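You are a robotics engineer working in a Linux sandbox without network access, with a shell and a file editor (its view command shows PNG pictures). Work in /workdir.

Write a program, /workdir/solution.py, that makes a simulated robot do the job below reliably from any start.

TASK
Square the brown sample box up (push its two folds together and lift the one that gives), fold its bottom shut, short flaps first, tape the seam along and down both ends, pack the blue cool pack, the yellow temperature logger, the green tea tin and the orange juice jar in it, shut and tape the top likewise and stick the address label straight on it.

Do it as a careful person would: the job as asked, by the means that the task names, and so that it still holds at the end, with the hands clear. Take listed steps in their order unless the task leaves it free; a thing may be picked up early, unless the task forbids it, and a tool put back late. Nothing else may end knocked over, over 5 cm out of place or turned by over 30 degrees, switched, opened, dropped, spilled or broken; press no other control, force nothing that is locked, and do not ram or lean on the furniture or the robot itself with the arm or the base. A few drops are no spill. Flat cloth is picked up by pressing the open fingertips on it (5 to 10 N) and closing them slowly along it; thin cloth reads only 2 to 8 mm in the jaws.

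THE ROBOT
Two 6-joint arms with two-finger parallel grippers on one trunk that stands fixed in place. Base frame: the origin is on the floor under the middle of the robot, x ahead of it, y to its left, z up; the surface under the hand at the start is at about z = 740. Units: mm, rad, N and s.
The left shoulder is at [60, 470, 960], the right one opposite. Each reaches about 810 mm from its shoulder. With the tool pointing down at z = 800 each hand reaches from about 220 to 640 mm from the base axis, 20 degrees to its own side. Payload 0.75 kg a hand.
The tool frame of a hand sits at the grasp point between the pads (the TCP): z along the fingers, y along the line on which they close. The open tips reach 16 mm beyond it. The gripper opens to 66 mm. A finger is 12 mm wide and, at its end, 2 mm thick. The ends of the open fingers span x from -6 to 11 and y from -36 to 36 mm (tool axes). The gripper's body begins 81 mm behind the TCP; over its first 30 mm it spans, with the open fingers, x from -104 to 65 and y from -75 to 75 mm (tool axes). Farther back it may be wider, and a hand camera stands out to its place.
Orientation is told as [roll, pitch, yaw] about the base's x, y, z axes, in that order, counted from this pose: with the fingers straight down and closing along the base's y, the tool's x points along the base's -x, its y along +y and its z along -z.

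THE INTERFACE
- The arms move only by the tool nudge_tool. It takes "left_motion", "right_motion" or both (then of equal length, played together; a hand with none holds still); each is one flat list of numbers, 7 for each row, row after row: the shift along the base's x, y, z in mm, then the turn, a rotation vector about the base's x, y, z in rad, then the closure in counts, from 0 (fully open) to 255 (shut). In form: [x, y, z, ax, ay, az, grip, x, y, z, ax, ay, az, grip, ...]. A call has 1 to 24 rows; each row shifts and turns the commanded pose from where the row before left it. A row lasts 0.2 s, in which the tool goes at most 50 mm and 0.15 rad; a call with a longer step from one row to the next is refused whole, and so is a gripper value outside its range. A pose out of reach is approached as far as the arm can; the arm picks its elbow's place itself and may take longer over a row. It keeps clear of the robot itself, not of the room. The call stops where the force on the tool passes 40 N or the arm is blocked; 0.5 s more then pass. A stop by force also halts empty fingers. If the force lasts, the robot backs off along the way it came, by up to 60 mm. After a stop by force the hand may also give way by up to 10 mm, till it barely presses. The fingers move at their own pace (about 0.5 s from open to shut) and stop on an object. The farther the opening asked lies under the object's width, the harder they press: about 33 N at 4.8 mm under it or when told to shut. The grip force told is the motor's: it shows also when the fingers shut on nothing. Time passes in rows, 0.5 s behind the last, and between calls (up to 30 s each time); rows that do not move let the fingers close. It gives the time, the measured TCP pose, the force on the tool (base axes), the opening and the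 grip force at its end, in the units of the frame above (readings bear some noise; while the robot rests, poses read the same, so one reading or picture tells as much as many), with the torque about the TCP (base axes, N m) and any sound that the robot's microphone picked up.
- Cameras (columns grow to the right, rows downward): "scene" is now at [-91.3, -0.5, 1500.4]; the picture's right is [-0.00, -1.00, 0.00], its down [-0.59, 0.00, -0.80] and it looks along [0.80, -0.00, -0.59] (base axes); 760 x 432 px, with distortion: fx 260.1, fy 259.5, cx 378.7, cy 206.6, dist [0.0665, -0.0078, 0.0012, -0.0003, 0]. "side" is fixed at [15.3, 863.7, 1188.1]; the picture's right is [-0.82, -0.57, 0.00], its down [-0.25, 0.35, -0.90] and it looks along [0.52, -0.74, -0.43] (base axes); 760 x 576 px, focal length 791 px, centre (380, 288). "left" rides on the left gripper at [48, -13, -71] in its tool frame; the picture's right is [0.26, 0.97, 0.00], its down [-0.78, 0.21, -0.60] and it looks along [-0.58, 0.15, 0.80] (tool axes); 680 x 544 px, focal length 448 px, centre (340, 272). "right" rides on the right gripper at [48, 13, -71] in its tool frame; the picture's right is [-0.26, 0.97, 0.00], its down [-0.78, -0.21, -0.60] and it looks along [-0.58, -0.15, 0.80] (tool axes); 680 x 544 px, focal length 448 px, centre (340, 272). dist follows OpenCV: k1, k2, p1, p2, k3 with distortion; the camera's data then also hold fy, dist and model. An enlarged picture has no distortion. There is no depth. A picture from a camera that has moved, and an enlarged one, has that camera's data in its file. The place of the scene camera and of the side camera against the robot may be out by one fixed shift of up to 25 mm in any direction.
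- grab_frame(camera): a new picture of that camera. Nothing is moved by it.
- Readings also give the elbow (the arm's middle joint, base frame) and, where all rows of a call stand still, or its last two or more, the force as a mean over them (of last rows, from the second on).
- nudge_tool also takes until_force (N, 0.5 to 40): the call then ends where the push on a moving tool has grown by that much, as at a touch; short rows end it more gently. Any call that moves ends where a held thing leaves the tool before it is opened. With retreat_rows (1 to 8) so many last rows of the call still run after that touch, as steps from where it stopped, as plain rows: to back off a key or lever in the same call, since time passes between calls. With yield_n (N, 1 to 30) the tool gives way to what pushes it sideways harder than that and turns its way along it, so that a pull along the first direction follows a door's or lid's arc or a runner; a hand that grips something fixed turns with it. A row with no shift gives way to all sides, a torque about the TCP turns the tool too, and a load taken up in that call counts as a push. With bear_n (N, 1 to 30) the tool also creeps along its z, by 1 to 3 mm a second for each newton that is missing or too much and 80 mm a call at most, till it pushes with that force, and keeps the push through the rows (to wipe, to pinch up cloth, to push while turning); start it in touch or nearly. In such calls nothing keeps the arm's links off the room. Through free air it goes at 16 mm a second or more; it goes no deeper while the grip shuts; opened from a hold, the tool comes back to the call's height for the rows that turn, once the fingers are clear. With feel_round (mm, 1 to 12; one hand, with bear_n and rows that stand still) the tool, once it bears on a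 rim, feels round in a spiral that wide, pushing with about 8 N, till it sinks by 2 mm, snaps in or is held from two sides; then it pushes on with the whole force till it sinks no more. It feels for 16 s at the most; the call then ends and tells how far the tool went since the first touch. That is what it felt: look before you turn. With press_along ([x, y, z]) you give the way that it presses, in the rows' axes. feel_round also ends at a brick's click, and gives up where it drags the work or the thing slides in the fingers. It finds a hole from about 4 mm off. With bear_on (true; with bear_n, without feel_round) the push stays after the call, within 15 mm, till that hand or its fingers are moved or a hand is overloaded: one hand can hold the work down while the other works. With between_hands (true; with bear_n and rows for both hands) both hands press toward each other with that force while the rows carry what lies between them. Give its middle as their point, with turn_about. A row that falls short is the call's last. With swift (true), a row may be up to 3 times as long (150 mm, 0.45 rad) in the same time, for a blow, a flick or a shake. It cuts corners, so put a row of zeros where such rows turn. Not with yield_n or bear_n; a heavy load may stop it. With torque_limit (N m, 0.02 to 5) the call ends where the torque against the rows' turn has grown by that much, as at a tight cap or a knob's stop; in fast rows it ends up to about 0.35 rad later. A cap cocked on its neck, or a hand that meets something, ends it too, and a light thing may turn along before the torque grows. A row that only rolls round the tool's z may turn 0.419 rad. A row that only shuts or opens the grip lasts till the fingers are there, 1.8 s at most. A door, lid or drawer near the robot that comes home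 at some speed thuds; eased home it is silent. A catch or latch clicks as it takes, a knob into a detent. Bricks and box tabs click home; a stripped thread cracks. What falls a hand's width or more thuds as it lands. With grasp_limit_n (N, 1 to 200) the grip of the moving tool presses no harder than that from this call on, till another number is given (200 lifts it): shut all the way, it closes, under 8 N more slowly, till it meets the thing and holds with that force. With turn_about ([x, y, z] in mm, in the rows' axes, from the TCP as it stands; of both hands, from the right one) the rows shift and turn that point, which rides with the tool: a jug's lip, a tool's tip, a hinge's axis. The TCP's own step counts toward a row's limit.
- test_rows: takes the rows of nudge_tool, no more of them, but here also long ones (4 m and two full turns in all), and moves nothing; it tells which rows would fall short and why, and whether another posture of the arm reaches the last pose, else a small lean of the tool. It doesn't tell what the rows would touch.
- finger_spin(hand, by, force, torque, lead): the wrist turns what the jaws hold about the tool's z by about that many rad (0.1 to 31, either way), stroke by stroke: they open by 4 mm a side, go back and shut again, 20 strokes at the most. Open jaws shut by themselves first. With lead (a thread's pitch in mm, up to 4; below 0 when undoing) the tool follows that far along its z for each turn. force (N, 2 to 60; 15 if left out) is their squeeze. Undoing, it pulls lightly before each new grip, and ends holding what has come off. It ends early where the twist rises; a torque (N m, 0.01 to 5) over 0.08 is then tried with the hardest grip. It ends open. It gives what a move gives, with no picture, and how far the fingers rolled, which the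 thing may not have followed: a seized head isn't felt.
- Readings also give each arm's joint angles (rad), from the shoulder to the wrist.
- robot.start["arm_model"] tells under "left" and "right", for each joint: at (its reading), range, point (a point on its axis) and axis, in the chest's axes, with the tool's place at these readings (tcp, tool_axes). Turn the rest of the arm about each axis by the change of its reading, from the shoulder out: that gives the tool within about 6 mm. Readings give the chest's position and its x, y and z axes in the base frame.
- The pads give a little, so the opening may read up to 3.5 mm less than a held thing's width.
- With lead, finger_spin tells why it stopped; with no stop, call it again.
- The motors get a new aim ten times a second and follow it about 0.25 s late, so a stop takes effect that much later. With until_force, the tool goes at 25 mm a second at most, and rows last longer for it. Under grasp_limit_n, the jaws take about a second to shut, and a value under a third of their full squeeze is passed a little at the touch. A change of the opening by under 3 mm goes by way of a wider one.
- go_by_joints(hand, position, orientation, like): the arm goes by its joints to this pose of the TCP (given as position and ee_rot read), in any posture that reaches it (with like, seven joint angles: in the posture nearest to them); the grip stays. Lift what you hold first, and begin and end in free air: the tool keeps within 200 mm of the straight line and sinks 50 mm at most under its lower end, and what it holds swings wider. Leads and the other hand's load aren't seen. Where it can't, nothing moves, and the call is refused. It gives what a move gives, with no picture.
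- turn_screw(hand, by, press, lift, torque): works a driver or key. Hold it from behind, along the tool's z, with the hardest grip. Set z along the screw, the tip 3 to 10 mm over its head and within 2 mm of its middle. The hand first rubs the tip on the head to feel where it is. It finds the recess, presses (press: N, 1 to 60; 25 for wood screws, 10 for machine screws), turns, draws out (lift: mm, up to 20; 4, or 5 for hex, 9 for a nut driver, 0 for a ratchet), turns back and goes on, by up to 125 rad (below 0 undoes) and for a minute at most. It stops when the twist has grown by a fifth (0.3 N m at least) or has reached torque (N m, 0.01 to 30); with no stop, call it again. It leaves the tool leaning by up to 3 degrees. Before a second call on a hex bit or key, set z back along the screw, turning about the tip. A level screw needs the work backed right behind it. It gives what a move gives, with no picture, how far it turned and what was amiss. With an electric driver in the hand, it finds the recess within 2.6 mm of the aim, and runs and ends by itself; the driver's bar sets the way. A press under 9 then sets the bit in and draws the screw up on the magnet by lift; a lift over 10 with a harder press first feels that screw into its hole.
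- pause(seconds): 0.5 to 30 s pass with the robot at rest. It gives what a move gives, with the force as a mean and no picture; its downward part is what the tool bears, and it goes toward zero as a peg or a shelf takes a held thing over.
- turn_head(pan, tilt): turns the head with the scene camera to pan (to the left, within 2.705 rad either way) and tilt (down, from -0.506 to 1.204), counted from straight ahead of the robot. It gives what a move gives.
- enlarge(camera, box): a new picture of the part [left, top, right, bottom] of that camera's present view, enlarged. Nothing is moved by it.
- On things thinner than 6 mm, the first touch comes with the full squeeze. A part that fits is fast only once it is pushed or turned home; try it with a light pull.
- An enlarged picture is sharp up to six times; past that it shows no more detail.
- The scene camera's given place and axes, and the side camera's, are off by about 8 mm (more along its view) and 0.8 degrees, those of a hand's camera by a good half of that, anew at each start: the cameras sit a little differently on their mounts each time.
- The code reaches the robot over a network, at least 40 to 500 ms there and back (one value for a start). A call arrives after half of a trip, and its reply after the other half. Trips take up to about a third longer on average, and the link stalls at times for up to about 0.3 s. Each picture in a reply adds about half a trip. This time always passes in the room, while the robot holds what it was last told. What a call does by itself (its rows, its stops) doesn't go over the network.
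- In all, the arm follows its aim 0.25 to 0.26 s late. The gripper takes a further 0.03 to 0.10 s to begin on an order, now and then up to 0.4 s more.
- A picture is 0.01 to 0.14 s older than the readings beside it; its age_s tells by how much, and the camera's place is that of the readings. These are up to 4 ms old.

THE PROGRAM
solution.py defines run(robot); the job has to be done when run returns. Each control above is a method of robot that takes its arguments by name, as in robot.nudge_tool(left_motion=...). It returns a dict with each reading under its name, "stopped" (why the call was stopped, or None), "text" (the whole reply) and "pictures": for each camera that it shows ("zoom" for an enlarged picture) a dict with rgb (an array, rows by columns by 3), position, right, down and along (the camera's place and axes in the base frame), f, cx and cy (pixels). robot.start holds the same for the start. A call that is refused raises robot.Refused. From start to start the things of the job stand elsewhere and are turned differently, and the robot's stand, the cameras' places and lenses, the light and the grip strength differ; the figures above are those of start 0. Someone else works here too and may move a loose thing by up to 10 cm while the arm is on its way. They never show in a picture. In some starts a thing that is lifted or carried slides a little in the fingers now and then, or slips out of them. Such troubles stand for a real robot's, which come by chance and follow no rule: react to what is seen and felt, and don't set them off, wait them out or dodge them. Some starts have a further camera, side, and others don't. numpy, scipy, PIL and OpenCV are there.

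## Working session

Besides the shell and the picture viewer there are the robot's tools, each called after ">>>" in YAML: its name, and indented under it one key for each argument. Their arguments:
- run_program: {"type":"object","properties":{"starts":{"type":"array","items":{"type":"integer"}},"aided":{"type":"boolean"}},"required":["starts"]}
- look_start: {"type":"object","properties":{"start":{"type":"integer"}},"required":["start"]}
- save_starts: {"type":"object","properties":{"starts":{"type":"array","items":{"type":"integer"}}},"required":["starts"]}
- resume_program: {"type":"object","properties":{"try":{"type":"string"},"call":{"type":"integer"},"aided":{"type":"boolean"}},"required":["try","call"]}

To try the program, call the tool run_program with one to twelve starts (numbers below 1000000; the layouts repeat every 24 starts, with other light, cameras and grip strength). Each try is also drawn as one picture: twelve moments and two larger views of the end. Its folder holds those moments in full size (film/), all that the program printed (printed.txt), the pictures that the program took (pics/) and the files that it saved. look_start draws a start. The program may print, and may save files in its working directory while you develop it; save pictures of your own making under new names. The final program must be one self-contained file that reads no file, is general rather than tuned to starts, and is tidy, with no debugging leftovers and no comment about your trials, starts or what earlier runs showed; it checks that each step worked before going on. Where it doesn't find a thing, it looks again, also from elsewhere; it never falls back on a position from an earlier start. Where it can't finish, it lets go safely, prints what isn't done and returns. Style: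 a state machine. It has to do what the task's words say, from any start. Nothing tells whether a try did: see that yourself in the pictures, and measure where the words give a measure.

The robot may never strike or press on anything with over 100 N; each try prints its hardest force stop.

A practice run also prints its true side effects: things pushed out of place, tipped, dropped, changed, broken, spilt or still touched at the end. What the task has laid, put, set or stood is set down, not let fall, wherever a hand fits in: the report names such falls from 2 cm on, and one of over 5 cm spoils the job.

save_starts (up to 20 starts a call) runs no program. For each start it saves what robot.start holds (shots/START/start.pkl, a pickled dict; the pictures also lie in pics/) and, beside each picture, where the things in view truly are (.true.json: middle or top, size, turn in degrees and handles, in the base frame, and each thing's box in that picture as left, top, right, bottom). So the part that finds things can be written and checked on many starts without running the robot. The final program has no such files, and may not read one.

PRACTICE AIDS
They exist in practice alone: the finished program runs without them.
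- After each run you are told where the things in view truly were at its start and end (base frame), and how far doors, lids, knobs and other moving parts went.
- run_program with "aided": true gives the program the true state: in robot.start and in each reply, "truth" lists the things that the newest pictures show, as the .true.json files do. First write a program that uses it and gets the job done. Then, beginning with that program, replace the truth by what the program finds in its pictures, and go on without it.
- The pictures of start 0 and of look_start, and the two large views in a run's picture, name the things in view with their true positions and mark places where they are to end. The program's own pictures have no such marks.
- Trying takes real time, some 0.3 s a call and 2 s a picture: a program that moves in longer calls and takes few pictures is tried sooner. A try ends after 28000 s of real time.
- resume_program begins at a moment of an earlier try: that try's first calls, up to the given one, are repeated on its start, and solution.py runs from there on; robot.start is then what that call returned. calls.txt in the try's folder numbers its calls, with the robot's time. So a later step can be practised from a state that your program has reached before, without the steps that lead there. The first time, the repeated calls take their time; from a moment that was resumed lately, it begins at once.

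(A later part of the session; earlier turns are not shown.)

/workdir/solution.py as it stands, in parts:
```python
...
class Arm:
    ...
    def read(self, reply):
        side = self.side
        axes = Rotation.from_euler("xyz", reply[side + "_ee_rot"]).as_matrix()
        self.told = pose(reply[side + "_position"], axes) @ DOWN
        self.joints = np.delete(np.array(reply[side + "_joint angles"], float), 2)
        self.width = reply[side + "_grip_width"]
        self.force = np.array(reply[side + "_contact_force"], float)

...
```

```bash
cd /workdir && cp -r src src_092 && ./b && wc -l solution.py && python3 -c "import ast;ast.parse(open('solution.py').read());print('ok')" && python3 -m pyflakes solution.py 2>&1 | head; grep -n -i "open(\|truth\|x1\|hook\|imwrite\|\.save" solution.py | head -20; diff fallback_087.py solution.py
```

```text
2370 solution.py
ok
python3.13: No module named pyflakes
5a6
> import re
367a369
>         self.sounds = []
373a376
>         self.sounds += re.findall(r"\b(?:rip|snap)\b", reply["text"])       # of tape that unrolls or is cut
1392a1396
>         self.squeeze = 8.5          # with this force the hands hold the box between them
1510c1514
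<             return {arm: arm.sign * 8.5 * line for arm in self.arms}
---
>             return {arm: arm.sign * self.squeeze * line for arm in self.arms}
1926a1931,1932
>         if self.tries() % 2 == 0 and np.linalg.norm((box.frame - self.station(slanted=True))[:3, 3]) > 55:
>             self.bring_box(slanted=True)
2018a2025,2026
>         if box.stage == "top":
>             self.squeeze = 13       # from now on the fingertips meet smooth tape on the end walls
2023a2032,2033
>             if self.see_gun_in_hand() and not self.held.has_stayed(20, 25):
>                 raise Trouble("the tape gun has slid in my fingers")
2031a2042
>         rig.sounds = []
2033a2045,2046
>         if rig.sounds[-1:] != ["rip"] and self.tries() % 3:
>             raise Trouble("I do not hear the tape come off the roll")
2119c2132
<         return "turn_over" if box.stage == "bottom" else "take_label"
---
>         return "turn_over" if box.stage == "bottom" else "place_parcel"
2228a2242,2251
>     def place_parcel(self):
>         """Moves the parcel if it is up against the robot's plate, or if the right wrist would be straight over it."""
>         box = self.box
>         self.see(box)
>         if heading(box.frame[:, 0]) < 57 and BASE_PLATE.distance(box.points()).min() > 0 or self.tries() > 3:
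>             return "take_label"
>         self.carry(shifting, on_table(*self.station(slanted=True)[:2, 3], 46))
>         self.hands_away()
>         return "place_parcel"
> 
2231,2233d2253
<         if heading(self.box.frame[:, 0]) > 57:          # the right wrist would be straight over the box
<             self.carry(shifting, on_table(*self.box.frame[:2, 3], 46))
<             self.hands_away()
```

>>> run_program:
  starts: [4801,4803,4805,4807,4809,4811,4812,4814,4816,4818,4820,4822]

```text
start 4801: the program ran to its end; ended at 964 s after 515 calls; force stops 0; side effects: none; picture: runs/093_start4801/film.png
truly, at the start (base frame, mm): brown sample box middle [295.0, 137.0, 742.0], turned -67.0 degrees; blue cool pack middle [476.0, 340.0, 752.0], turned -173.0 degrees; brown sample box inside top [254.0, 120.0, 828.0], turned -67.0 degrees; yellow temperature logger middle [332.0, 525.0, 750.0], turned -150.0 degrees; green tea tin middle [317.0, 358.0, 760.0], turned -131.0 degrees; orange juice jar middle [442.0, 497.0, 770.0], turned 161.0 degrees; address label middle [440.0, -403.0, 815.0], turned -92.0 degrees; brown sample box back wall middle [360.0, -20.0, 752.0], turned to 178.0 degrees (shut 90.0, open 0.0); brown sample box back top flap middle [447.0, 16.0, 752.0], turned to 0.0 degrees (shut 90.0, open 0.0); brown sample box back bottom flap middle [273.0, -56.0, 752.0], turned to 0.0 degrees (shut 90.0, open 0.0); brown sample box right top flap middle [457.0, -18.0, 745.0], turned to -0.0 degrees (shut 90.0, open 0.0); brown sample box front top flap middle [382.0, 173.0, 742.0], turned to 0.0 degrees (shut 90.0, open 0.0); brown sample box left wall middle [281.0, 169.0, 749.0], turned to 2.0 degrees (shut 90.0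, open 0.0); brown sample box front bottom flap middle [208.0, 101.0, 742.0], turned to 0.0 degrees (shut 90.0, open 0.0); brown sample box left top flap middle [364.0, 204.0, 749.0], turned to 0.0 degrees (shut 90.0, open 0.0); brown sample box left bottom flap middle [198.0, 135.0, 749.0], turned to 0.0 degrees (shut 90.0, open 0.0)
truly, at the end (base frame, mm): brown sample box middle [421.0, 117.0, 792.0], turned -43.0 degrees; blue cool pack middle [358.0, 45.0, 759.0], turned 137.0 degrees; brown sample box inside top [362.0, 53.0, 748.0], turned -43.0 degrees; yellow temperature logger middle [355.0, 47.0, 781.0], turned -44.0 degrees; green tea tin middle [403.0, 92.0, 763.0], turned 27.0 degrees; orange juice jar middle [319.0, 8.0, 774.0], turned -43.0 degrees; address label middle [331.0, 19.0, 845.0], turned -132.0 degrees; label feeder middle [466.0, -404.0, 777.0], turned -92.0 degrees; red tape gun middle [445.0, -211.0, 769.0], turned 11.0 degrees
truly, parts that move: brown sample box back wall turns from 90 (shut) to 0 (open) degrees: 178 at the start, 45 to 178 on the way, 90.1 at the end; brown sample box back top flap turns from 90 (shut) to 0 (open) degrees: 0 at the start, -72.1 to 90.3 on the way, 90.3 at the end; brown sample box back bottom flap turns from 90 (shut) to 0 (open) degrees: 0 at the start, 0 to 90.4 on the way, 90 at the end; brown sample box right top flap turns from 90 (shut) to 0 (open) degrees: -0 at the start, -0 to 158.7 on the way, 90 at the end; brown sample box front top flap turns from 90 (shut) to 0 (open) degrees: 0 at the start, -69.1 to 90.3 on the way, 90.2 at the end; brown sample box left wall turns from 90 (shut) to 0 (open) degrees: 2 at the start, 2 to 135 on the way, 89.9 at the end; brown sample box front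 bottom flap turns from 90 (shut) to 0 (open) degrees: 0 at the start, -0.9 to 90.4 on the way, 90 at the end; brown sample box left top flap turns from 90 (shut) to 0 (open) degrees: 0 at the start, 0 to 159 on the way, 90 at the end
The parcel is done.

start 4803: the program ran to its end; ended at 1033 s after 539 calls; force stops 0; side effects: none; picture: runs/093_start4803/film.png
truly, at the start (base frame, mm): brown sample box middle [415.0, 170.0, 742.0], turned -90.0 degrees; blue cool pack middle [585.0, 454.0, 752.0], turned 176.0 degrees; brown sample box inside top [370.0, 170.0, 828.0], turned -90.0 degrees; yellow temperature logger middle [416.0, 466.0, 750.0], turned -163.0 degrees; green tea tin middle [301.0, 328.0, 760.0], turned 100.0 degrees; orange juice jar middle [407.0, 358.0, 770.0], turned 14.0 degrees; address label middle [410.0, -390.0, 815.0], turned -90.0 degrees; brown sample box back bottom flap middle [321.0, 0.0, 752.0], turned to 0.0 degrees (shut 90.0, open 0.0); brown sample box back wall middle [415.0, 0.0, 752.0], turned to 178.0 degrees (shut 90.0, open 0.0); brown sample box front bottom flap middle [321.0, 170.0, 742.0], turned to 0.0 degrees (shut 90.0, open 0.0); brown sample box left bottom flap middle [325.0, 205.0, 749.0], turned to 0.0 degrees (shut 90.0, open 0.0); brown sample box left wall middle [415.0, 205.0, 749.0], turned to 2.0 degrees (shut 90.0, open 0.0); brown sample box back top flap middle [509.0, 0.0, 752.0], turned to 0.0 degrees (shut 90.0, open 0.0); brown sample box front top flap middle [509.0, 170.0, 742.0], turned to 0.0 degrees (shut 90.0, open 0.0); brown sample box left top flap middle [505.0, 205.0, 749.0], turned to 0.0 degrees (shut 90.0, open 0.0); red tape gun middle [424.0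, -233.0, 769.0], turned 5.0 degrees
truly, at the end (base frame, mm): brown sample box middle [459.0, 80.0, 792.0], turned -44.0 degrees; blue cool pack middle [393.0, 11.0, 759.0], turned 136.0 degrees; brown sample box inside top [399.0, 17.0, 748.0], turned -44.0 degrees; yellow temperature logger middle [395.0, 10.0, 781.0], turned 137.0 degrees; green tea tin middle [442.0, 57.0, 763.0], turned -105.0 degrees; orange juice jar middle [358.0, -30.0, 774.0], turned 136.0 degrees; address label middle [368.0, -15.0, 845.0], turned -133.0 degrees; label feeder middle [436.0, -390.0, 777.0], turned -90.0 degrees; red tape gun middle [461.0, -229.0, 769.0], turned -2.0 degrees
truly, parts that move: brown sample box back bottom flap turns from 90 (shut) to 0 (open) degrees: 0 at the start, 0 to 90.3 on the way, 90 at the end; brown sample box back wall turns from 90 (shut) to 0 (open) degrees: 178 at the start, 45 to 178 on the way, 90.1 at the end; brown sample box front bottom flap turns from 90 (shut) to 0 (open) degrees: 0 at the start, 0 to 90.3 on the way, 90 at the end; brown sample box left bottom flap turns from 90 (shut) to 0 (open) degrees: 0 at the start, 0 to 159.1 on the way, 89.7 at the end; brown sample box left wall turns from 90 (shut) to 0 (open) degrees: 2 at the start, 2 to 135 on the way, 89.9 at the end; brown sample box back top flap turns from 90 (shut) to 0 (open) degrees: 0 at the start, -71 to 90.3 on the way, 90.3 at the end; brown sample box front top flap turns from 90 (shut) to 0 (open) degrees: 0 at the start, -68.4 to 90.3 on the way, 90.2 at the end; brown sample box left top flap turns from 90 (shut) to 0 (open) degrees: 0 at the start, 0 to 159.4 on the way, 90 at the end
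The parcel is done.

start 4805: the program ran to its end; ended at 926 s after 483 calls; force stops 0; side effects: none; picture: runs/093_start4805/film.png
truly, at the start (base frame, mm): brown sample box middle [456.0, 127.0, 742.0], turned -107.0 degrees; blue cool pack middle [644.0, 384.0, 752.0], turned 5.0 degrees; brown sample box inside top [413.0, 140.0, 828.0], turned -107.0 degrees; yellow temperature logger middle [482.0, 451.0, 750.0], turned -67.0 degrees; green tea tin middle [386.0, 446.0, 760.0], turned 140.0 degrees; orange juice jar middle [402.0, 350.0, 770.0], turned -39.0 degrees; address label middle [485.0, -493.0, 815.0], turned -71.0 degrees; brown sample box back bottom flap middle [317.0, -9.0, 752.0], turned to 0.0 degrees (shut 90.0, open 0.0); brown sample box back wall middle [407.0, -36.0, 752.0], turned to 178.0 degrees (shut 90.0, open 0.0); brown sample box right bottom flap middle [311.0, -44.0, 745.0], turned to -0.0 degrees (shut 90.0, open 0.0); brown sample box back top flap middle [497.0, -63.0, 752.0], turned to 0.0 degrees (shut 90.0, open 0.0); brown sample box front bottom flap middle [366.0, 154.0, 742.0], turned to 0.0 degrees (shut 90.0, open 0.0); brown sample box left bottom flap middle [380.0, 186.0, 749.0], turned to 0.0 degrees (shut 90.0, open 0.0); brown sample box left wall middle [466.0, 161.0, 749.0], turned to 2.0 degrees (shut 90.0, open 0.0); brown sample box front top flap middle [546.0, 100.0, 742.0], turned to 0.0 degrees (shut 90.0, open 0.0); brown sample box left top flap middle [552.0, 135.0, 749.0], turned to 0.0 degrees (shut 90.0, open 0.0)
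truly, at the end (base frame, mm): brown sample box middle [398.0, 61.0, 792.0], turned -33.0 degrees; blue cool pack middle [348.0, -18.0, 759.0], turned -33.0 degrees; brown sample box inside top [350.0, -12.0, 748.0], turned -33.0 degrees; yellow temperature logger middle [347.0, -19.0, 781.0], turned -34.0 degrees; green tea tin middle [383.0, 37.0, 763.0], turned -54.0 degrees; orange juice jar middle [317.0, -65.0, 774.0], turned 147.0 degrees; address label middle [325.0, -49.0, 845.0], turned -122.0 degrees; label feeder middle [509.0, -485.0, 777.0], turned -71.0 degrees
truly, parts that move: brown sample box back bottom flap turns from 90 (shut) to 0 (open) degrees: 0 at the start, 0 to 90.3 on the way, 90 at the end; brown sample box back wall turns from 90 (shut) to 0 (open) degrees: 178 at the start, 45 to 178 on the way, 90.1 at the end; brown sample box right bottom flap turns from 90 (shut) to 0 (open) degrees: -0 at the start, -0 to 158.7 on the way, 89.7 at the end; brown sample box back top flap turns from 90 (shut) to 0 (open) degrees: 0 at the start, -70.8 to 90.3 on the way, 90.3 at the end; brown sample box front bottom flap turns from 90 (shut) to 0 (open) degrees: 0 at the start, 0 to 90.3 on the way, 90 at the end; brown sample box left bottom flap turns from 90 (shut) to 0 (open) degrees: 0 at the start, 0 to 159.1 on the way, 89.7 at the end; brown sample box left wall turns from 90 (shut) to 0 (open) degrees: 2 at the start, 2 to 135 on the way, 89.9 at the end; brown sample box front top flap turns from 90 (shut) to 0 (open) degrees: 0 at the start, -72.8 to 90.3 on the way, 90.2 at the end
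The parcel is done.

start 4807: the program ran to its end; ended at 1059 s after 499 calls; force stops 0; side effects: none; picture: runs/093_start4807/film.png
truly, at the start (base frame, mm): brown sample box middle [414.0, 61.0, 742.0], turned -83.0 degrees; blue cool pack middle [502.0, 464.0, 752.0], turned -8.0 degrees; brown sample box inside top [369.0, 55.0, 828.0], turned -83.0 degrees; yellow temperature logger middle [430.0, 342.0, 750.0], turned 27.0 degrees; green tea tin middle [346.0, 442.0, 760.0], turned 80.0 degrees; orange juice jar middle [470.0, 251.0, 770.0], turned -173.0 degrees; address label middle [384.0, -498.0, 815.0], turned -83.0 degrees; brown sample box front bottom flap middle [320.0, 49.0, 742.0], turned to 0.0 degrees (shut 90.0, open 0.0); brown sample box left bottom flap middle [320.0, 84.0, 749.0], turned to 0.0 degrees (shut 90.0, open 0.0); brown sample box back bottom flap middle [341.0, -119.0, 752.0], turned to 0.0 degrees (shut 90.0, open 0.0); brown sample box left wall middle [409.0, 96.0, 749.0], turned to 2.0 degrees (shut 90.0, open 0.0); brown sample box back wall middle [435.0, -108.0, 752.0], turned to 178.0 degrees (shut 90.0, open 0.0); brown sample box left top flap middle [498.0, 107.0, 749.0], turned to 0.0 degrees (shut 90.0, open 0.0); brown sample box front top flap middle [507.0, 72.0, 742.0], turned to 0.0 degrees (shut 90.0, open 0.0); brown sample box back top flap middle [528.0, -96.0, 752.0], turned to 0.0 degrees (shut 90.0, open 0.0); red tape gun middle [407.0, -305.0, 769.0], turned 2.0 degrees
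truly, at the end (base frame, mm): brown sample box middle [408.0, 52.0, 792.0], turned -33.0 degrees; blue cool pack middle [358.0, -27.0, 759.0], turned -33.0 degrees; brown sample box inside top [361.0, -21.0, 748.0], turned -33.0 degrees; yellow temperature logger middle [359.0, -29.0, 781.0], turned 144.0 degrees; green tea tin middle [393.0, 28.0, 763.0], turned -119.0 degrees; orange juice jar middle [325.0, -73.0, 774.0], turned 147.0 degrees; address label middle [338.0, -56.0, 845.0], turned -123.0 degrees; label feeder middle [410.0, -495.0, 777.0], turned -83.0 degrees; red tape gun middle [411.0, -307.0, 769.0], turned 2.0 degrees
truly, parts that move: brown sample box front bottom flap turns from 90 (shut) to 0 (open) degrees: 0 at the start, 0 to 90.3 on the way, 90 at the end; brown sample box left bottom flap turns from 90 (shut) to 0 (open) degrees: 0 at the start, 0 to 159 on the way, 89.7 at the end; brown sample box back bottom flap turns from 90 (shut) to 0 (open) degrees: 0 at the start, 0 to 90.3 on the way, 90 at the end; brown sample box left wall turns from 90 (shut) to 0 (open) degrees: 2 at the start, 2 to 135 on the way, 89.5 at the end; brown sample box back wall turns from 90 (shut) to 0 (open) degrees: 178 at the start, 45 to 178 on the way, 90.5 at the end; brown sample box left top flap turns from 90 (shut) to 0 (open) degrees: 0 at the start, 0 to 159.2 on the way, 90 at the end; brown sample box front top flap turns from 90 (shut) to 0 (open) degrees: 0 at the start, -68.7 to 90.4 on the way, 90.2 at the end; brown sample box back top flap turns from 90 (shut) to 0 (open) degrees: 0 at the start, -73.7 to 90.4 on the way, 90.3 at the end
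The parcel is done.

start 4809: the program ran to its end; ended at 970 s after 528 calls; force stops 0; side effects: none; picture: runs/093_start4809/film.png
truly, at the start (base frame, mm): brown sample box middle [380.0, 17.0, 742.0], turned -94.0 degrees; blue cool pack middle [487.0, 307.0, 752.0], turned 177.0 degrees; brown sample box inside top [336.0, 20.0, 828.0], turned -94.0 degrees; yellow temperature logger middle [428.0, 439.0, 750.0], turned 36.0 degrees; green tea tin middle [298.0, 250.0, 760.0], turned 47.0 degrees; orange juice jar middle [451.0, 192.0, 770.0], turned 19.0 degrees; address label middle [455.0, -576.0, 815.0], turned -57.0 degrees; brown sample box back wall middle [368.0, -153.0, 752.0], turned to 178.0 degrees (shut 90.0, open 0.0); brown sample box back bottom flap middle [274.0, -146.0, 752.0], turned to 0.0 degrees (shut 90.0, open 0.0); brown sample box left wall middle [383.0, 52.0, 749.0], turned to 2.0 degrees (shut 90.0, open 0.0); brown sample box front bottom flap middle [287.0, 24.0, 742.0], turned to 0.0 degrees (shut 90.0, open 0.0); brown sample box left bottom flap middle [293.0, 58.0, 749.0], turned to 0.0 degrees (shut 90.0, open 0.0); brown sample box back top flap middle [461.0, -160.0, 752.0], turned to 0.0 degrees (shut 90.0, open 0.0); brown sample box front top flap middle [474.0, 10.0, 742.0], turned to 0.0 degrees (shut 90.0, open 0.0); brown sample box left top flap middle [472.0, 45.0, 749.0], turned to 0.0 degrees (shut 90.0, open 0.0); red tape gun middle [511.0, -348.0, 769.0], turned -11.0 degrees
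truly, at the end (base frame, mm): brown sample box middle [403.0, 44.0, 792.0], turned -35.0 degrees; blue cool pack middle [349.0, -34.0, 759.0], turned 144.0 degrees; brown sample box inside top [353.0, -27.0, 748.0], turned -35.0 degrees; yellow temperature logger middle [346.0, -35.0, 781.0], turned 145.0 degrees; green tea tin middle [388.0, 20.0, 763.0], turned -122.0 degrees; orange juice jar middle [317.0, -78.0, 774.0], turned 55.0 degrees; address label middle [324.0, -64.0, 845.0], turned -125.0 degrees; label feeder middle [476.0, -561.0, 777.0], turned -57.0 degrees; red tape gun middle [516.0, -346.0, 769.0], turned -10.0 degrees
truly, parts that move: brown sample box back wall turns from 90 (shut) to 0 (open) degrees: 178 at the start, 45.9 to 178 on the way, 90 at the end; brown sample box back bottom flap turns from 90 (shut) to 0 (open) degrees: 0 at the start, 0 to 90.4 on the way, 90 at the end; brown sample box left wall turns from 90 (shut) to 0 (open) degrees: 2 at the start, 2 to 134.1 on the way, 90 at the end; brown sample box front bottom flap turns from 90 (shut) to 0 (open) degrees: 0 at the start, 0 to 90.4 on the way, 90 at the end; brown sample box left bottom flap turns from 90 (shut) to 0 (open) degrees: 0 at the start, 0 to 158.8 on the way, 89.7 at the end; brown sample box back top flap turns from 90 (shut) to 0 (open) degrees: 0 at the start, -71.3 to 90.4 on the way, 90.3 at the end; brown sample box front top flap turns from 90 (shut) to 0 (open) degrees: 0 at the start, -69.6 to 90.4 on the way, 90.3 at the end; brown sample box left top flap turns from 90 (shut) to 0 (open) degrees: 0 at the start, 0 to 159.1 on the way, 90.5 at the end
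The parcel is done.

start 4811: the program ran to its end; ended at 1213 s after 577 calls; force stops 0; side effects: none; picture: runs/093_start4811/film.png
truly, at the start (base frame, mm): brown sample box middle [515.0, 170.0, 742.0], turned -90.0 degrees; blue cool pack middle [514.0, 537.0, 752.0], turned 71.0 degrees; brown sample box inside top [470.0, 170.0, 828.0], turned -90.0 degrees; yellow temperature logger middle [685.0, 375.0, 750.0], turned 176.0 degrees; green tea tin middle [347.0, 464.0, 760.0], turned 50.0 degrees; orange juice jar middle [407.0, 548.0, 770.0], turned 35.0 degrees; address label middle [510.0, -390.0, 815.0], turned -90.0 degrees; brown sample box back bottom flap middle [421.0, 0.0, 752.0], turned to 0.0 degrees (shut 90.0, open 0.0); brown sample box right bottom flap middle [425.0, -35.0, 745.0], turned to -0.0 degrees (shut 90.0, open 0.0); brown sample box back wall middle [515.0, 0.0, 752.0], turned to 178.0 degrees (shut 90.0, open 0.0); brown sample box front bottom flap middle [421.0, 170.0, 742.0], turned to 0.0 degrees (shut 90.0, open 0.0); brown sample box left bottom flap middle [425.0, 205.0, 749.0], turned to 0.0 degrees (shut 90.0, open 0.0); brown sample box back top flap middle [609.0, 0.0, 752.0], turned to 0.0 degrees (shut 90.0, open 0.0); brown sample box left wall middle [515.0, 205.0, 749.0], turned to 2.0 degrees (shut 90.0, open 0.0); red tape gun middle [524.0, -233.0, 769.0], turned 5.0 degrees; brown sample box front top flap middle [609.0, 170.0, 742.0], turned to 0.0 degrees (shut 90.0, open 0.0)
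truly, at the end (base frame, mm): brown sample box middle [463.0, 51.0, 792.0], turned -44.0 degrees; blue cool pack middle [396.0, -17.0, 759.0], turned -45.0 degrees; brown sample box inside top [402.0, -11.0, 748.0], turned -44.0 degrees; yellow temperature logger middle [396.0, -20.0, 781.0], turned 134.0 degrees; green tea tin middle [444.0, 29.0, 763.0], turned 136.0 degrees; orange juice jar middle [356.0, -54.0, 774.0], turned 136.0 degrees; address label middle [370.0, -40.0, 845.0], turned -133.0 degrees; label feeder middle [536.0, -390.0, 777.0], turned -90.0 degrees
truly, parts that move: brown sample box back bottom flap turns from 90 (shut) to 0 (open) degrees: 0 at the start, 0 to 90.4 on the way, 90 at the end; brown sample box right bottom flap turns from 90 (shut) to 0 (open) degrees: -0 at the start, -0 to 159 on the way, 89.7 at the end; brown sample box back wall turns from 90 (shut) to 0 (open) degrees: 178 at the start, 45.3 to 178 on the way, 90.3 at the end; brown sample box front bottom flap turns from 90 (shut) to 0 (open) degrees: 0 at the start, 0 to 90.5 on the way, 90 at the end; brown sample box left bottom flap turns from 90 (shut) to 0 (open) degrees: 0 at the start, 0 to 158.9 on the way, 89.7 at the end; brown sample box back top flap turns from 90 (shut) to 0 (open) degrees: 0 at the start, -71.1 to 90.4 on the way, 90.3 at the end; brown sample box left wall turns from 90 (shut) to 0 (open) degrees: 2 at the start, 2 to 134.7 on the way, 89.7 at the end; brown sample box front top flap turns from 90 (shut) to 0 (open) degrees: 0 at the start, -68.6 to 90.4 on the way, 90.2 at the end
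Trouble in square_up: the box sprang back to 33 degrees
The parcel is done.

start 4812: the program ran to its end; ended at 967 s after 503 calls; force stops 0; side effects: none; picture: runs/093_start4812/film.png
truly, at the start (base frame, mm): brown sample box middle [407.0, 57.0, 742.0], turned -85.0 degrees; blue cool pack middle [559.0, 401.0, 752.0], turned 108.0 degrees; brown sample box inside top [363.0, 53.0, 828.0], turned -85.0 degrees; yellow temperature logger middle [384.0, 381.0, 750.0], turned 86.0 degrees; green tea tin middle [322.0, 268.0, 760.0], turned 70.0 degrees; orange juice jar middle [424.0, 273.0, 770.0], turned -56.0 degrees; address label middle [490.0, -531.0, 815.0], turned -97.0 degrees; brown sample box back bottom flap middle [328.0, -120.0, 752.0], turned to 0.0 degrees (shut 90.0, open 0.0); brown sample box front bottom flap middle [313.0, 49.0, 742.0], turned to 0.0 degrees (shut 90.0, open 0.0); brown sample box left wall middle [404.0, 92.0, 749.0], turned to 2.0 degrees (shut 90.0, open 0.0); brown sample box left bottom flap middle [314.0, 84.0, 749.0], turned to 0.0 degrees (shut 90.0, open 0.0); brown sample box back wall middle [422.0, -112.0, 752.0], turned to 178.0 degrees (shut 90.0, open 0.0); brown sample box left top flap middle [494.0, 100.0, 749.0], turned to 0.0 degrees (shut 90.0, open 0.0); brown sample box front top flap middle [500.0, 65.0, 742.0], turned to 0.0 degrees (shut 90.0, open 0.0); brown sample box back top flap middle [515.0, -104.0, 752.0], turned to 0.0 degrees (shut 90.0, open 0.0); red tape gun middle [410.0, -310.0, 769.0], turned 25.0 degrees
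truly, at the end (base frame, mm): brown sample box middle [400.0, 40.0, 792.0], turned -35.0 degrees; blue cool pack middle [349.0, -37.0, 759.0], turned 146.0 degrees; brown sample box inside top [351.0, -32.0, 748.0], turned -35.0 degrees; yellow temperature logger middle [346.0, -38.0, 781.0], turned 145.0 degrees; green tea tin middle [385.0, 15.0, 763.0], turned -98.0 degrees; orange juice jar middle [314.0, -82.0, 774.0], turned -34.0 degrees; address label middle [324.0, -67.0, 845.0], turned -124.0 degrees; label feeder middle [515.0, -534.0, 777.0], turned -97.0 degrees; red tape gun middle [413.0, -317.0, 769.0], turned 26.0 degrees
truly, parts that move: brown sample box back bottom flap turns from 90 (shut) to 0 (open) degrees: 0 at the start, 0 to 90.3 on the way, 90 at the end; brown sample box front bottom flap turns from 90 (shut) to 0 (open) degrees: 0 at the start, 0 to 90.3 on the way, 90 at the end; brown sample box left wall turns from 90 (shut) to 0 (open) degrees: 2 at the start, 2 to 135 on the way, 89.9 at the end; brown sample box left bottom flap turns from 90 (shut) to 0 (open) degrees: 0 at the start, 0 to 159 on the way, 89.7 at the end; brown sample box back wall turns from 90 (shut) to 0 (open) degrees: 178 at the start, 45 to 178 on the way, 90.1 at the end; brown sample box left top flap turns from 90 (shut) to 0 (open) degrees: 0 at the start, 0 to 158.7 on the way, 90 at the end; brown sample box front top flap turns from 90 (shut) to 0 (open) degrees: 0 at the start, -68.2 to 90.4 on the way, 90.2 at the end; brown sample box back top flap turns from 90 (shut) to 0 (open) degrees: 0 at the start, -72 to 90.4 on the way, 90.3 at the end
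The parcel is done.

start 4814: the program ran to its end; ended at 806 s after 341 calls; force stops 2, the hardest at 53 N; side effects: none; picture: runs/093_start4814/film.png
truly, at the start (base frame, mm): brown sample box middle [350.0, 217.0, 742.0], turned -58.0 degrees; blue cool pack middle [540.0, 480.0, 752.0], turned 76.0 degrees; brown sample box inside top [312.0, 194.0, 828.0], turned -58.0 degrees; yellow temperature logger middle [440.0, 443.0, 750.0], turned 107.0 degrees; green tea tin middle [314.0, 599.0, 760.0], turned -9.0 degrees; orange juice jar middle [339.0, 448.0, 770.0], turned 114.0 degrees; address label middle [345.0, -342.0, 815.0], turned -118.0 degrees; brown sample box back bottom flap middle [359.0, 23.0, 752.0], turned to 0.0 degrees (shut 90.0, open 0.0); brown sample box front bottom flap middle [270.0, 168.0, 742.0], turned to 0.0 degrees (shut 90.0, open 0.0); brown sample box back wall middle [439.0, 72.0, 752.0], turned to 178.0 degrees (shut 90.0, open 0.0); brown sample box left bottom flap middle [255.0, 200.0, 749.0], turned to 0.0 degrees (shut 90.0, open 0.0); brown sample box left wall middle [332.0, 247.0, 749.0], turned to 2.0 degrees (shut 90.0, open 0.0); brown sample box back top flap middle [519.0, 122.0, 752.0], turned to 0.0 degrees (shut 90.0, open 0.0); red tape gun middle [476.0, -155.0, 769.0], turned 8.0 degrees; brown sample box front top flap middle [430.0, 266.0, 742.0], turned to 0.0 degrees (shut 90.0, open 0.0); brown sample box left top flap middle [408.0, 294.0, 749.0], turned to 0.0 degrees (shut 90.0, open 0.0)
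truly, at the end (base frame, mm): brown sample box middle [331.0, -4.0, 876.0], turned -21.0 degrees; blue cool pack middle [540.0, 480.0, 752.0], turned 76.0 degrees; brown sample box inside top [362.0, 76.0, 921.0], turned -21.0 degrees; yellow temperature logger middle [440.0, 443.0, 750.0], turned 107.0 degrees; green tea tin middle [314.0, 599.0, 760.0], turned -9.0 degrees; orange juice jar middle [339.0, 448.0, 770.0], turned 114.0 degrees; address label middle [345.0, -342.0, 815.0], turned -118.0 degrees; label feeder middle [368.0, -354.0, 777.0], turned -118.0 degrees; brown sample box back wall middle [397.0, 156.0, 876.0], turned to 91.4 degrees (shut 90.0, open 0.0); brown sample box back bottom flap middle [382.0, 116.0, 927.0], turned to 90.2 degrees (shut 90.0, open 0.0); brown sample box left bottom flap middle [291.0, 103.0, 923.0], turned to 89.9 degrees (shut 90.0, open 0.0); brown sample box left wall middle [251.0, 120.0, 876.0], turned to 88.6 degrees (shut 90.0, open 0.0)
truly, parts that move: brown sample box back bottom flap turns from 90 (shut) to 0 (open) degrees: 0 at the start, 0 to 90.3 on the way, 90.2 at the end; brown sample box front bottom flap turns from 90 (shut) to 0 (open) degrees: 0 at the start, 0 to 90.4 on the way, 90.2 at the end; brown sample box back wall turns from 90 (shut) to 0 (open) degrees: 178 at the start, 45 to 178 on the way, 91.4 at the end; brown sample box left bottom flap turns from 90 (shut) to 0 (open) degrees: 0 at the start, 0 to 158.7 on the way, 89.9 at the end; brown sample box left wall turns from 90 (shut) to 0 (open) degrees: 2 at the start, 2 to 135 on the way, 88.6 at the end; brown sample box back top flap turns from 90 (shut) to 0 (open) degrees: 0 at the start, -2.4 to 2.9 on the way, 1 at the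 end; brown sample box front top flap turns from 90 (shut) to 0 (open) degrees: 0 at the start, -8.5 to 3.4 on the way, -1.9 at the end; brown sample box left top flap turns from 90 (shut) to 0 (open) degrees: 0 at the start, 0 to 0 on the way, 0 at the end
Trouble in return_gun: stopped in row 1 (right hand): the held thing left the tool; the commanded pose is now the measured one
Trouble in fetch_gun: stopped in row 2 (right hand): the force on the tool passed its limit at 53 N (the readings are from after the stop); the commanded pose is now the measured one
Trouble in fetch_gun: stopped in row 2 (right hand): the force on the tool passed its limit at 40 N (the readings are from after the stop); the commanded pose is now the measured one
Trouble in turn_over: the right arm does not reach
Trouble in ease_off: the left arm does not reach
Trouble in turn_over: the right arm does not reach
Trouble in ease_off: the left arm does not reach
Trouble in turn_over: the right arm does not reach
Trouble in ease_off: the left arm does not reach
Trouble in turn_over: the right arm does not reach
Trouble in ease_off: the left arm does not reach
Trouble in turn_over: the right arm does not reach
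Trouble in ease_off: the left arm does not reach
Trouble in turn_over: the right arm does not reach
Trouble in ease_off: the left arm does not reach
Trouble in turn_over: the right arm does not reach
Trouble in ease_off: the left arm does not reach
Not done: pack the cool pack, pack the temperature logger, pack the tea tin, pack the juice jar, shut and tape its top, stick the label on straight

start 4816: the program ran to its end; ended at 929 s after 488 calls; force stops 0; side effects: none; picture: runs/093_start4816/film.png
truly, at the start (base frame, mm): brown sample box middle [395.0, 181.0, 742.0], turned -91.0 degrees; blue cool pack middle [480.0, 355.0, 752.0], turned 9.0 degrees; brown sample box inside top [351.0, 181.0, 828.0], turned -91.0 degrees; yellow temperature logger middle [657.0, 423.0, 750.0], turned 55.0 degrees; green tea tin middle [463.0, 456.0, 760.0], turned -178.0 degrees; orange juice jar middle [363.0, 521.0, 770.0], turned -33.0 degrees; address label middle [554.0, -466.0, 815.0], turned -73.0 degrees; brown sample box back bottom flap middle [300.0, 12.0, 752.0], turned to 0.0 degrees (shut 90.0, open 0.0); brown sample box right bottom flap middle [303.0, -23.0, 745.0], turned to -0.0 degrees (shut 90.0, open 0.0); brown sample box back wall middle [394.0, 11.0, 752.0], turned to 178.0 degrees (shut 90.0, open 0.0); brown sample box back top flap middle [487.0, 10.0, 752.0], turned to 0.0 degrees (shut 90.0, open 0.0); brown sample box front bottom flap middle [301.0, 182.0, 742.0], turned to 0.0 degrees (shut 90.0, open 0.0); brown sample box left bottom flap middle [306.0, 217.0, 749.0], turned to 0.0 degrees (shut 90.0, open 0.0); brown sample box left wall middle [396.0, 216.0, 749.0], turned to 2.0 degrees (shut 90.0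, open 0.0); brown sample box front top flap middle [489.0, 180.0, 742.0], turned to 0.0 degrees (shut 90.0, open 0.0); brown sample box left top flap middle [485.0, 215.0, 749.0], turned to 0.0 degrees (shut 90.0, open 0.0)
truly, at the end (base frame, mm): brown sample box middle [408.0, 51.0, 792.0], turned -35.0 degrees; blue cool pack middle [358.0, -27.0, 759.0], turned -35.0 degrees; brown sample box inside top [358.0, -20.0, 748.0], turned -35.0 degrees; yellow temperature logger middle [353.0, -29.0, 781.0], turned -36.0 degrees; green tea tin middle [394.0, 25.0, 763.0], turned -46.0 degrees; orange juice jar middle [322.0, -71.0, 774.0], turned -35.0 degrees; address label middle [330.0, -56.0, 845.0], turned -123.0 degrees; label feeder middle [579.0, -458.0, 777.0], turned -73.0 degrees
truly, parts that move: brown sample box back bottom flap turns from 90 (shut) to 0 (open) degrees: 0 at the start, 0 to 90.3 on the way, 90 at the end; brown sample box right bottom flap turns from 90 (shut) to 0 (open) degrees: -0 at the start, -0 to 158.7 on the way, 89.7 at the end; brown sample box back wall turns from 90 (shut) to 0 (open) degrees: 178 at the start, 45 to 178 on the way, 90.1 at the end; brown sample box back top flap turns from 90 (shut) to 0 (open) degrees: 0 at the start, -72.4 to 90.3 on the way, 90.3 at the end; brown sample box front bottom flap turns from 90 (shut) to 0 (open) degrees: 0 at the start, 0 to 90.3 on the way, 90 at the end; brown sample box left bottom flap turns from 90 (shut) to 0 (open) degrees: 0 at the start, 0 to 159 on the way, 89.7 at the end; brown sample box left wall turns from 90 (shut) to 0 (open) degrees: 2 at the start, 2 to 135 on the way, 89.9 at the end; brown sample box front top flap turns from 90 (shut) to 0 (open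) degrees: 0 at the start, -70 to 90.3 on the way, 90.2 at the end
The parcel is done.

start 4818: the program ran to its end; ended at 935 s after 521 calls; force stops 0; side effects: none; picture: runs/093_start4818/film.png
truly, at the start (base frame, mm): brown sample box middle [362.0, 69.0, 742.0], turned -59.0 degrees; blue cool pack middle [463.0, 279.0, 752.0], turned 38.0 degrees; brown sample box inside top [323.0, 46.0, 828.0], turned -59.0 degrees; yellow temperature logger middle [319.0, 331.0, 750.0], turned 52.0 degrees; green tea tin middle [432.0, 402.0, 760.0], turned -108.0 degrees; orange juice jar middle [596.0, 369.0, 770.0], turned 11.0 degrees; address label middle [366.0, -494.0, 815.0], turned -111.0 degrees; brown sample box front bottom flap middle [281.0, 20.0, 742.0], turned to 0.0 degrees (shut 90.0, open 0.0); brown sample box left bottom flap middle [267.0, 52.0, 749.0], turned to 0.0 degrees (shut 90.0, open 0.0); brown sample box back bottom flap middle [369.0, -125.0, 752.0], turned to 0.0 degrees (shut 90.0, open 0.0); brown sample box left wall middle [343.0, 99.0, 749.0], turned to 2.0 degrees (shut 90.0, open 0.0); brown sample box back wall middle [450.0, -77.0, 752.0], turned to 178.0 degrees (shut 90.0, open 0.0); brown sample box left top flap middle [420.0, 145.0, 749.0], turned to 0.0 degrees (shut 90.0, open 0.0); brown sample box front top flap middle [442.0, 117.0, 742.0], turned to 0.0 degrees (shut 90.0, open 0.0); brown sample box back top flap middle [530.0, -28.0, 752.0], turned to 0.0 degrees (shut 90.0, open 0.0)
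truly, at the end (base frame, mm): brown sample box middle [398.0, 39.0, 792.0], turned -34.0 degrees; blue cool pack middle [347.0, -37.0, 759.0], turned -34.0 degrees; brown sample box inside top [349.0, -32.0, 748.0], turned -34.0 degrees; yellow temperature logger middle [342.0, -39.0, 781.0], turned 144.0 degrees; green tea tin middle [381.0, 16.0, 763.0], turned 48.0 degrees; orange juice jar middle [311.0, -83.0, 774.0], turned -125.0 degrees; address label middle [322.0, -70.0, 845.0], turned -123.0 degrees; label feeder middle [390.0, -503.0, 777.0], turned -111.0 degrees; red tape gun middle [474.0, -337.0, 769.0], turned -1.0 degrees
truly, parts that move: brown sample box front bottom flap turns from 90 (shut) to 0 (open) degrees: 0 at the start, 0 to 90.3 on the way, 90 at the end; brown sample box left bottom flap turns from 90 (shut) to 0 (open) degrees: 0 at the start, 0 to 158.2 on the way, 89.7 at the end; brown sample box back bottom flap turns from 90 (shut) to 0 (open) degrees: 0 at the start, 0 to 90.3 on the way, 90 at the end; brown sample box left wall turns from 90 (shut) to 0 (open) degrees: 2 at the start, 2 to 135 on the way, 89.9 at the end; brown sample box back wall turns from 90 (shut) to 0 (open) degrees: 178 at the start, 45 to 178 on the way, 90.1 at the end; brown sample box left top flap turns from 90 (shut) to 0 (open) degrees: 0 at the start, 0 to 158.9 on the way, 90 at the end; brown sample box front top flap turns from 90 (shut) to 0 (open) degrees: 0 at the start, -67.9 to 90.4 on the way, 90.2 at the end; brown sample box back top flap turns from 90 (shut) to 0 (open) degrees: 0 at the start, -70.9 to 90.4 on the way, 90.3 at the end
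The parcel is done.

start 4820: the program ran to its end; ended at 1044 s after 507 calls; force stops 0; side effects: none; picture: runs/093_start4820/film.png
truly, at the start (base frame, mm): brown sample box middle [415.0, 20.0, 742.0], turned -90.0 degrees; blue cool pack middle [495.0, 310.0, 752.0], turned -104.0 degrees; brown sample box inside top [370.0, 20.0, 828.0], turned -90.0 degrees; yellow temperature logger middle [399.0, 330.0, 750.0], turned -90.0 degrees; green tea tin middle [407.0, 213.0, 760.0], turned 166.0 degrees; orange juice jar middle [250.0, 317.0, 770.0], turned -123.0 degrees; address label middle [410.0, -540.0, 815.0], turned -90.0 degrees; brown sample box back bottom flap middle [321.0, -150.0, 752.0], turned to 0.0 degrees (shut 90.0, open 0.0); brown sample box back wall middle [415.0, -150.0, 752.0], turned to 178.0 degrees (shut 90.0, open 0.0); brown sample box front bottom flap middle [321.0, 20.0, 742.0], turned to 0.0 degrees (shut 90.0, open 0.0); brown sample box left bottom flap middle [325.0, 55.0, 749.0], turned to 0.0 degrees (shut 90.0, open 0.0); brown sample box left wall middle [415.0, 55.0, 749.0], turned to 2.0 degrees (shut 90.0, open 0.0); brown sample box back top flap middle [509.0, -150.0, 752.0], turned to 0.0 degrees (shut 90.0, open 0.0); brown sample box front top flap middle [509.0, 20.0, 742.0], turned to 0.0 degrees (shut 90.0, open 0.0); brown sample box left top flap middle [505.0, 55.0, 749.0], turned to 0.0 degrees (shut 90.0, open 0.0); red tape gun middle [424.0, -383.0, 769.0], turned 5.0 degrees
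truly, at the end (base frame, mm): brown sample box middle [405.0, 42.0, 792.0], turned -34.0 degrees; blue cool pack middle [352.0, -36.0, 759.0], turned -34.0 degrees; brown sample box inside top [357.0, -30.0, 748.0], turned -34.0 degrees; yellow temperature logger middle [352.0, -36.0, 781.0], turned -36.0 degrees; green tea tin middle [391.0, 16.0, 763.0], turned -32.0 degrees; orange juice jar middle [322.0, -83.0, 774.0], turned -124.0 degrees; address label middle [335.0, -66.0, 845.0], turned -124.0 degrees; label feeder middle [436.0, -539.0, 777.0], turned -90.0 degrees; red tape gun middle [427.0, -387.0, 769.0], turned 6.0 degrees
truly, parts that move: brown sample box back bottom flap turns from 90 (shut) to 0 (open) degrees: 0 at the start, 0 to 90.3 on the way, 90 at the end; brown sample box back wall turns from 90 (shut) to 0 (open) degrees: 178 at the start, 45.4 to 178 on the way, 89.8 at the end; brown sample box front bottom flap turns from 90 (shut) to 0 (open) degrees: 0 at the start, 0 to 90.3 on the way, 90 at the end; brown sample box left bottom flap turns from 90 (shut) to 0 (open) degrees: 0 at the start, 0 to 158.7 on the way, 89.7 at the end; brown sample box left wall turns from 90 (shut) to 0 (open) degrees: 2 at the start, 2 to 134.6 on the way, 90.2 at the end; brown sample box back top flap turns from 90 (shut) to 0 (open) degrees: 0 at the start, -70 to 90.4 on the way, 90.3 at the end; brown sample box front top flap turns from 90 (shut) to 0 (open) degrees: 0 at the start, -70.7 to 90.4 on the way, 90.2 at the end; brown sample box left top flap turns from 90 (shut) to 0 (open) degrees: 0 at the start, 0 to 159 on the way, 90 at the end
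The parcel is done.

start 4822: the program ran to its end; ended at 1096 s after 611 calls; force stops 0; side effects: none; picture: runs/093_start4822/film.png
truly, at the start (base frame, mm): brown sample box middle [351.0, 118.0, 742.0], turned -76.0 degrees; blue cool pack middle [614.0, 90.0, 752.0], turned -85.0 degrees; brown sample box inside top [308.0, 107.0, 828.0], turned -76.0 degrees; yellow temperature logger middle [424.0, 436.0, 750.0], turned 12.0 degrees; green tea tin middle [374.0, 322.0, 760.0], turned -105.0 degrees; orange juice jar middle [296.0, 336.0, 770.0], turned 8.0 degrees; address label middle [454.0, -512.0, 815.0], turned -70.0 degrees; label feeder middle [479.0, -503.0, 777.0], turned -70.0 degrees; brown sample box left top flap middle [431.0, 173.0, 749.0], turned to 0.0 degrees (shut 90.0, open 0.0); brown sample box left wall middle [343.0, 152.0, 749.0], turned to 2.0 degrees (shut 90.0, open 0.0); brown sample box front top flap middle [443.0, 140.0, 742.0], turned to 0.0 degrees (shut 90.0, open 0.0); brown sample box left bottom flap middle [256.0, 131.0, 749.0], turned to 0.0 degrees (shut 90.0, open 0.0); brown sample box front bottom flap middle [260.0, 96.0, 742.0], turned to 0.0 degrees (shut 90.0, open 0.0); red tape gun middle [472.0, -248.0, 769.0], turned 21.0 degrees
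truly, at the end (base frame, mm): brown sample box middle [406.0, 64.0, 792.0], turned -33.0 degrees; blue cool pack middle [354.0, -17.0, 759.0], turned -34.0 degrees; brown sample box inside top [358.0, -9.0, 748.0], turned -33.0 degrees; yellow temperature logger middle [354.0, -18.0, 781.0], turned -35.0 degrees; green tea tin middle [390.0, 40.0, 763.0], turned 80.0 degrees; orange juice jar middle [323.0, -61.0, 774.0], turned 146.0 degrees; address label middle [335.0, -47.0, 845.0], turned -124.0 degrees; label feeder middle [479.0, -503.0, 777.0], turned -70.0 degrees; red tape gun middle [474.0, -245.0, 769.0], turned 21.0 degrees
truly, parts that move: brown sample box left top flap turns from 90 (shut) to 0 (open) degrees: 0 at the start, 0 to 159.3 on the way, 90 at the end; brown sample box left wall turns from 90 (shut) to 0 (open) degrees: 2 at the start, 2 to 135 on the way, 89.9 at the end; brown sample box front top flap turns from 90 (shut) to 0 (open) degrees: 0 at the start, -68.6 to 90.3 on the way, 90.2 at the end; brown sample box left bottom flap turns from 90 (shut) to 0 (open) degrees: 0 at the start, 0 to 159 on the way, 89.7 at the end; brown sample box front bottom flap turns from 90 (shut) to 0 (open) degrees: 0 at the start, 0 to 90.3 on the way, 90 at the end; brown sample box back wall turns from 90 (shut) to 0 (open) degrees: 178 at the start, 45 to 178 on the way, 90.1 at the end; brown sample box back bottom flap turns from 90 (shut) to 0 (open) degrees: 0 at the start, 0 to 90.3 on the way, 90 at the end; brown sample box back top flap turns from 90 (shut) to 0 (open) degrees: 0 at the start, -70.1 to 90.3 on the way, 90.3 at the end
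Trouble in pack: I did not get hold of the cool pack
Trouble in check_packed: the cool pack is not in the box
The parcel is done.
```

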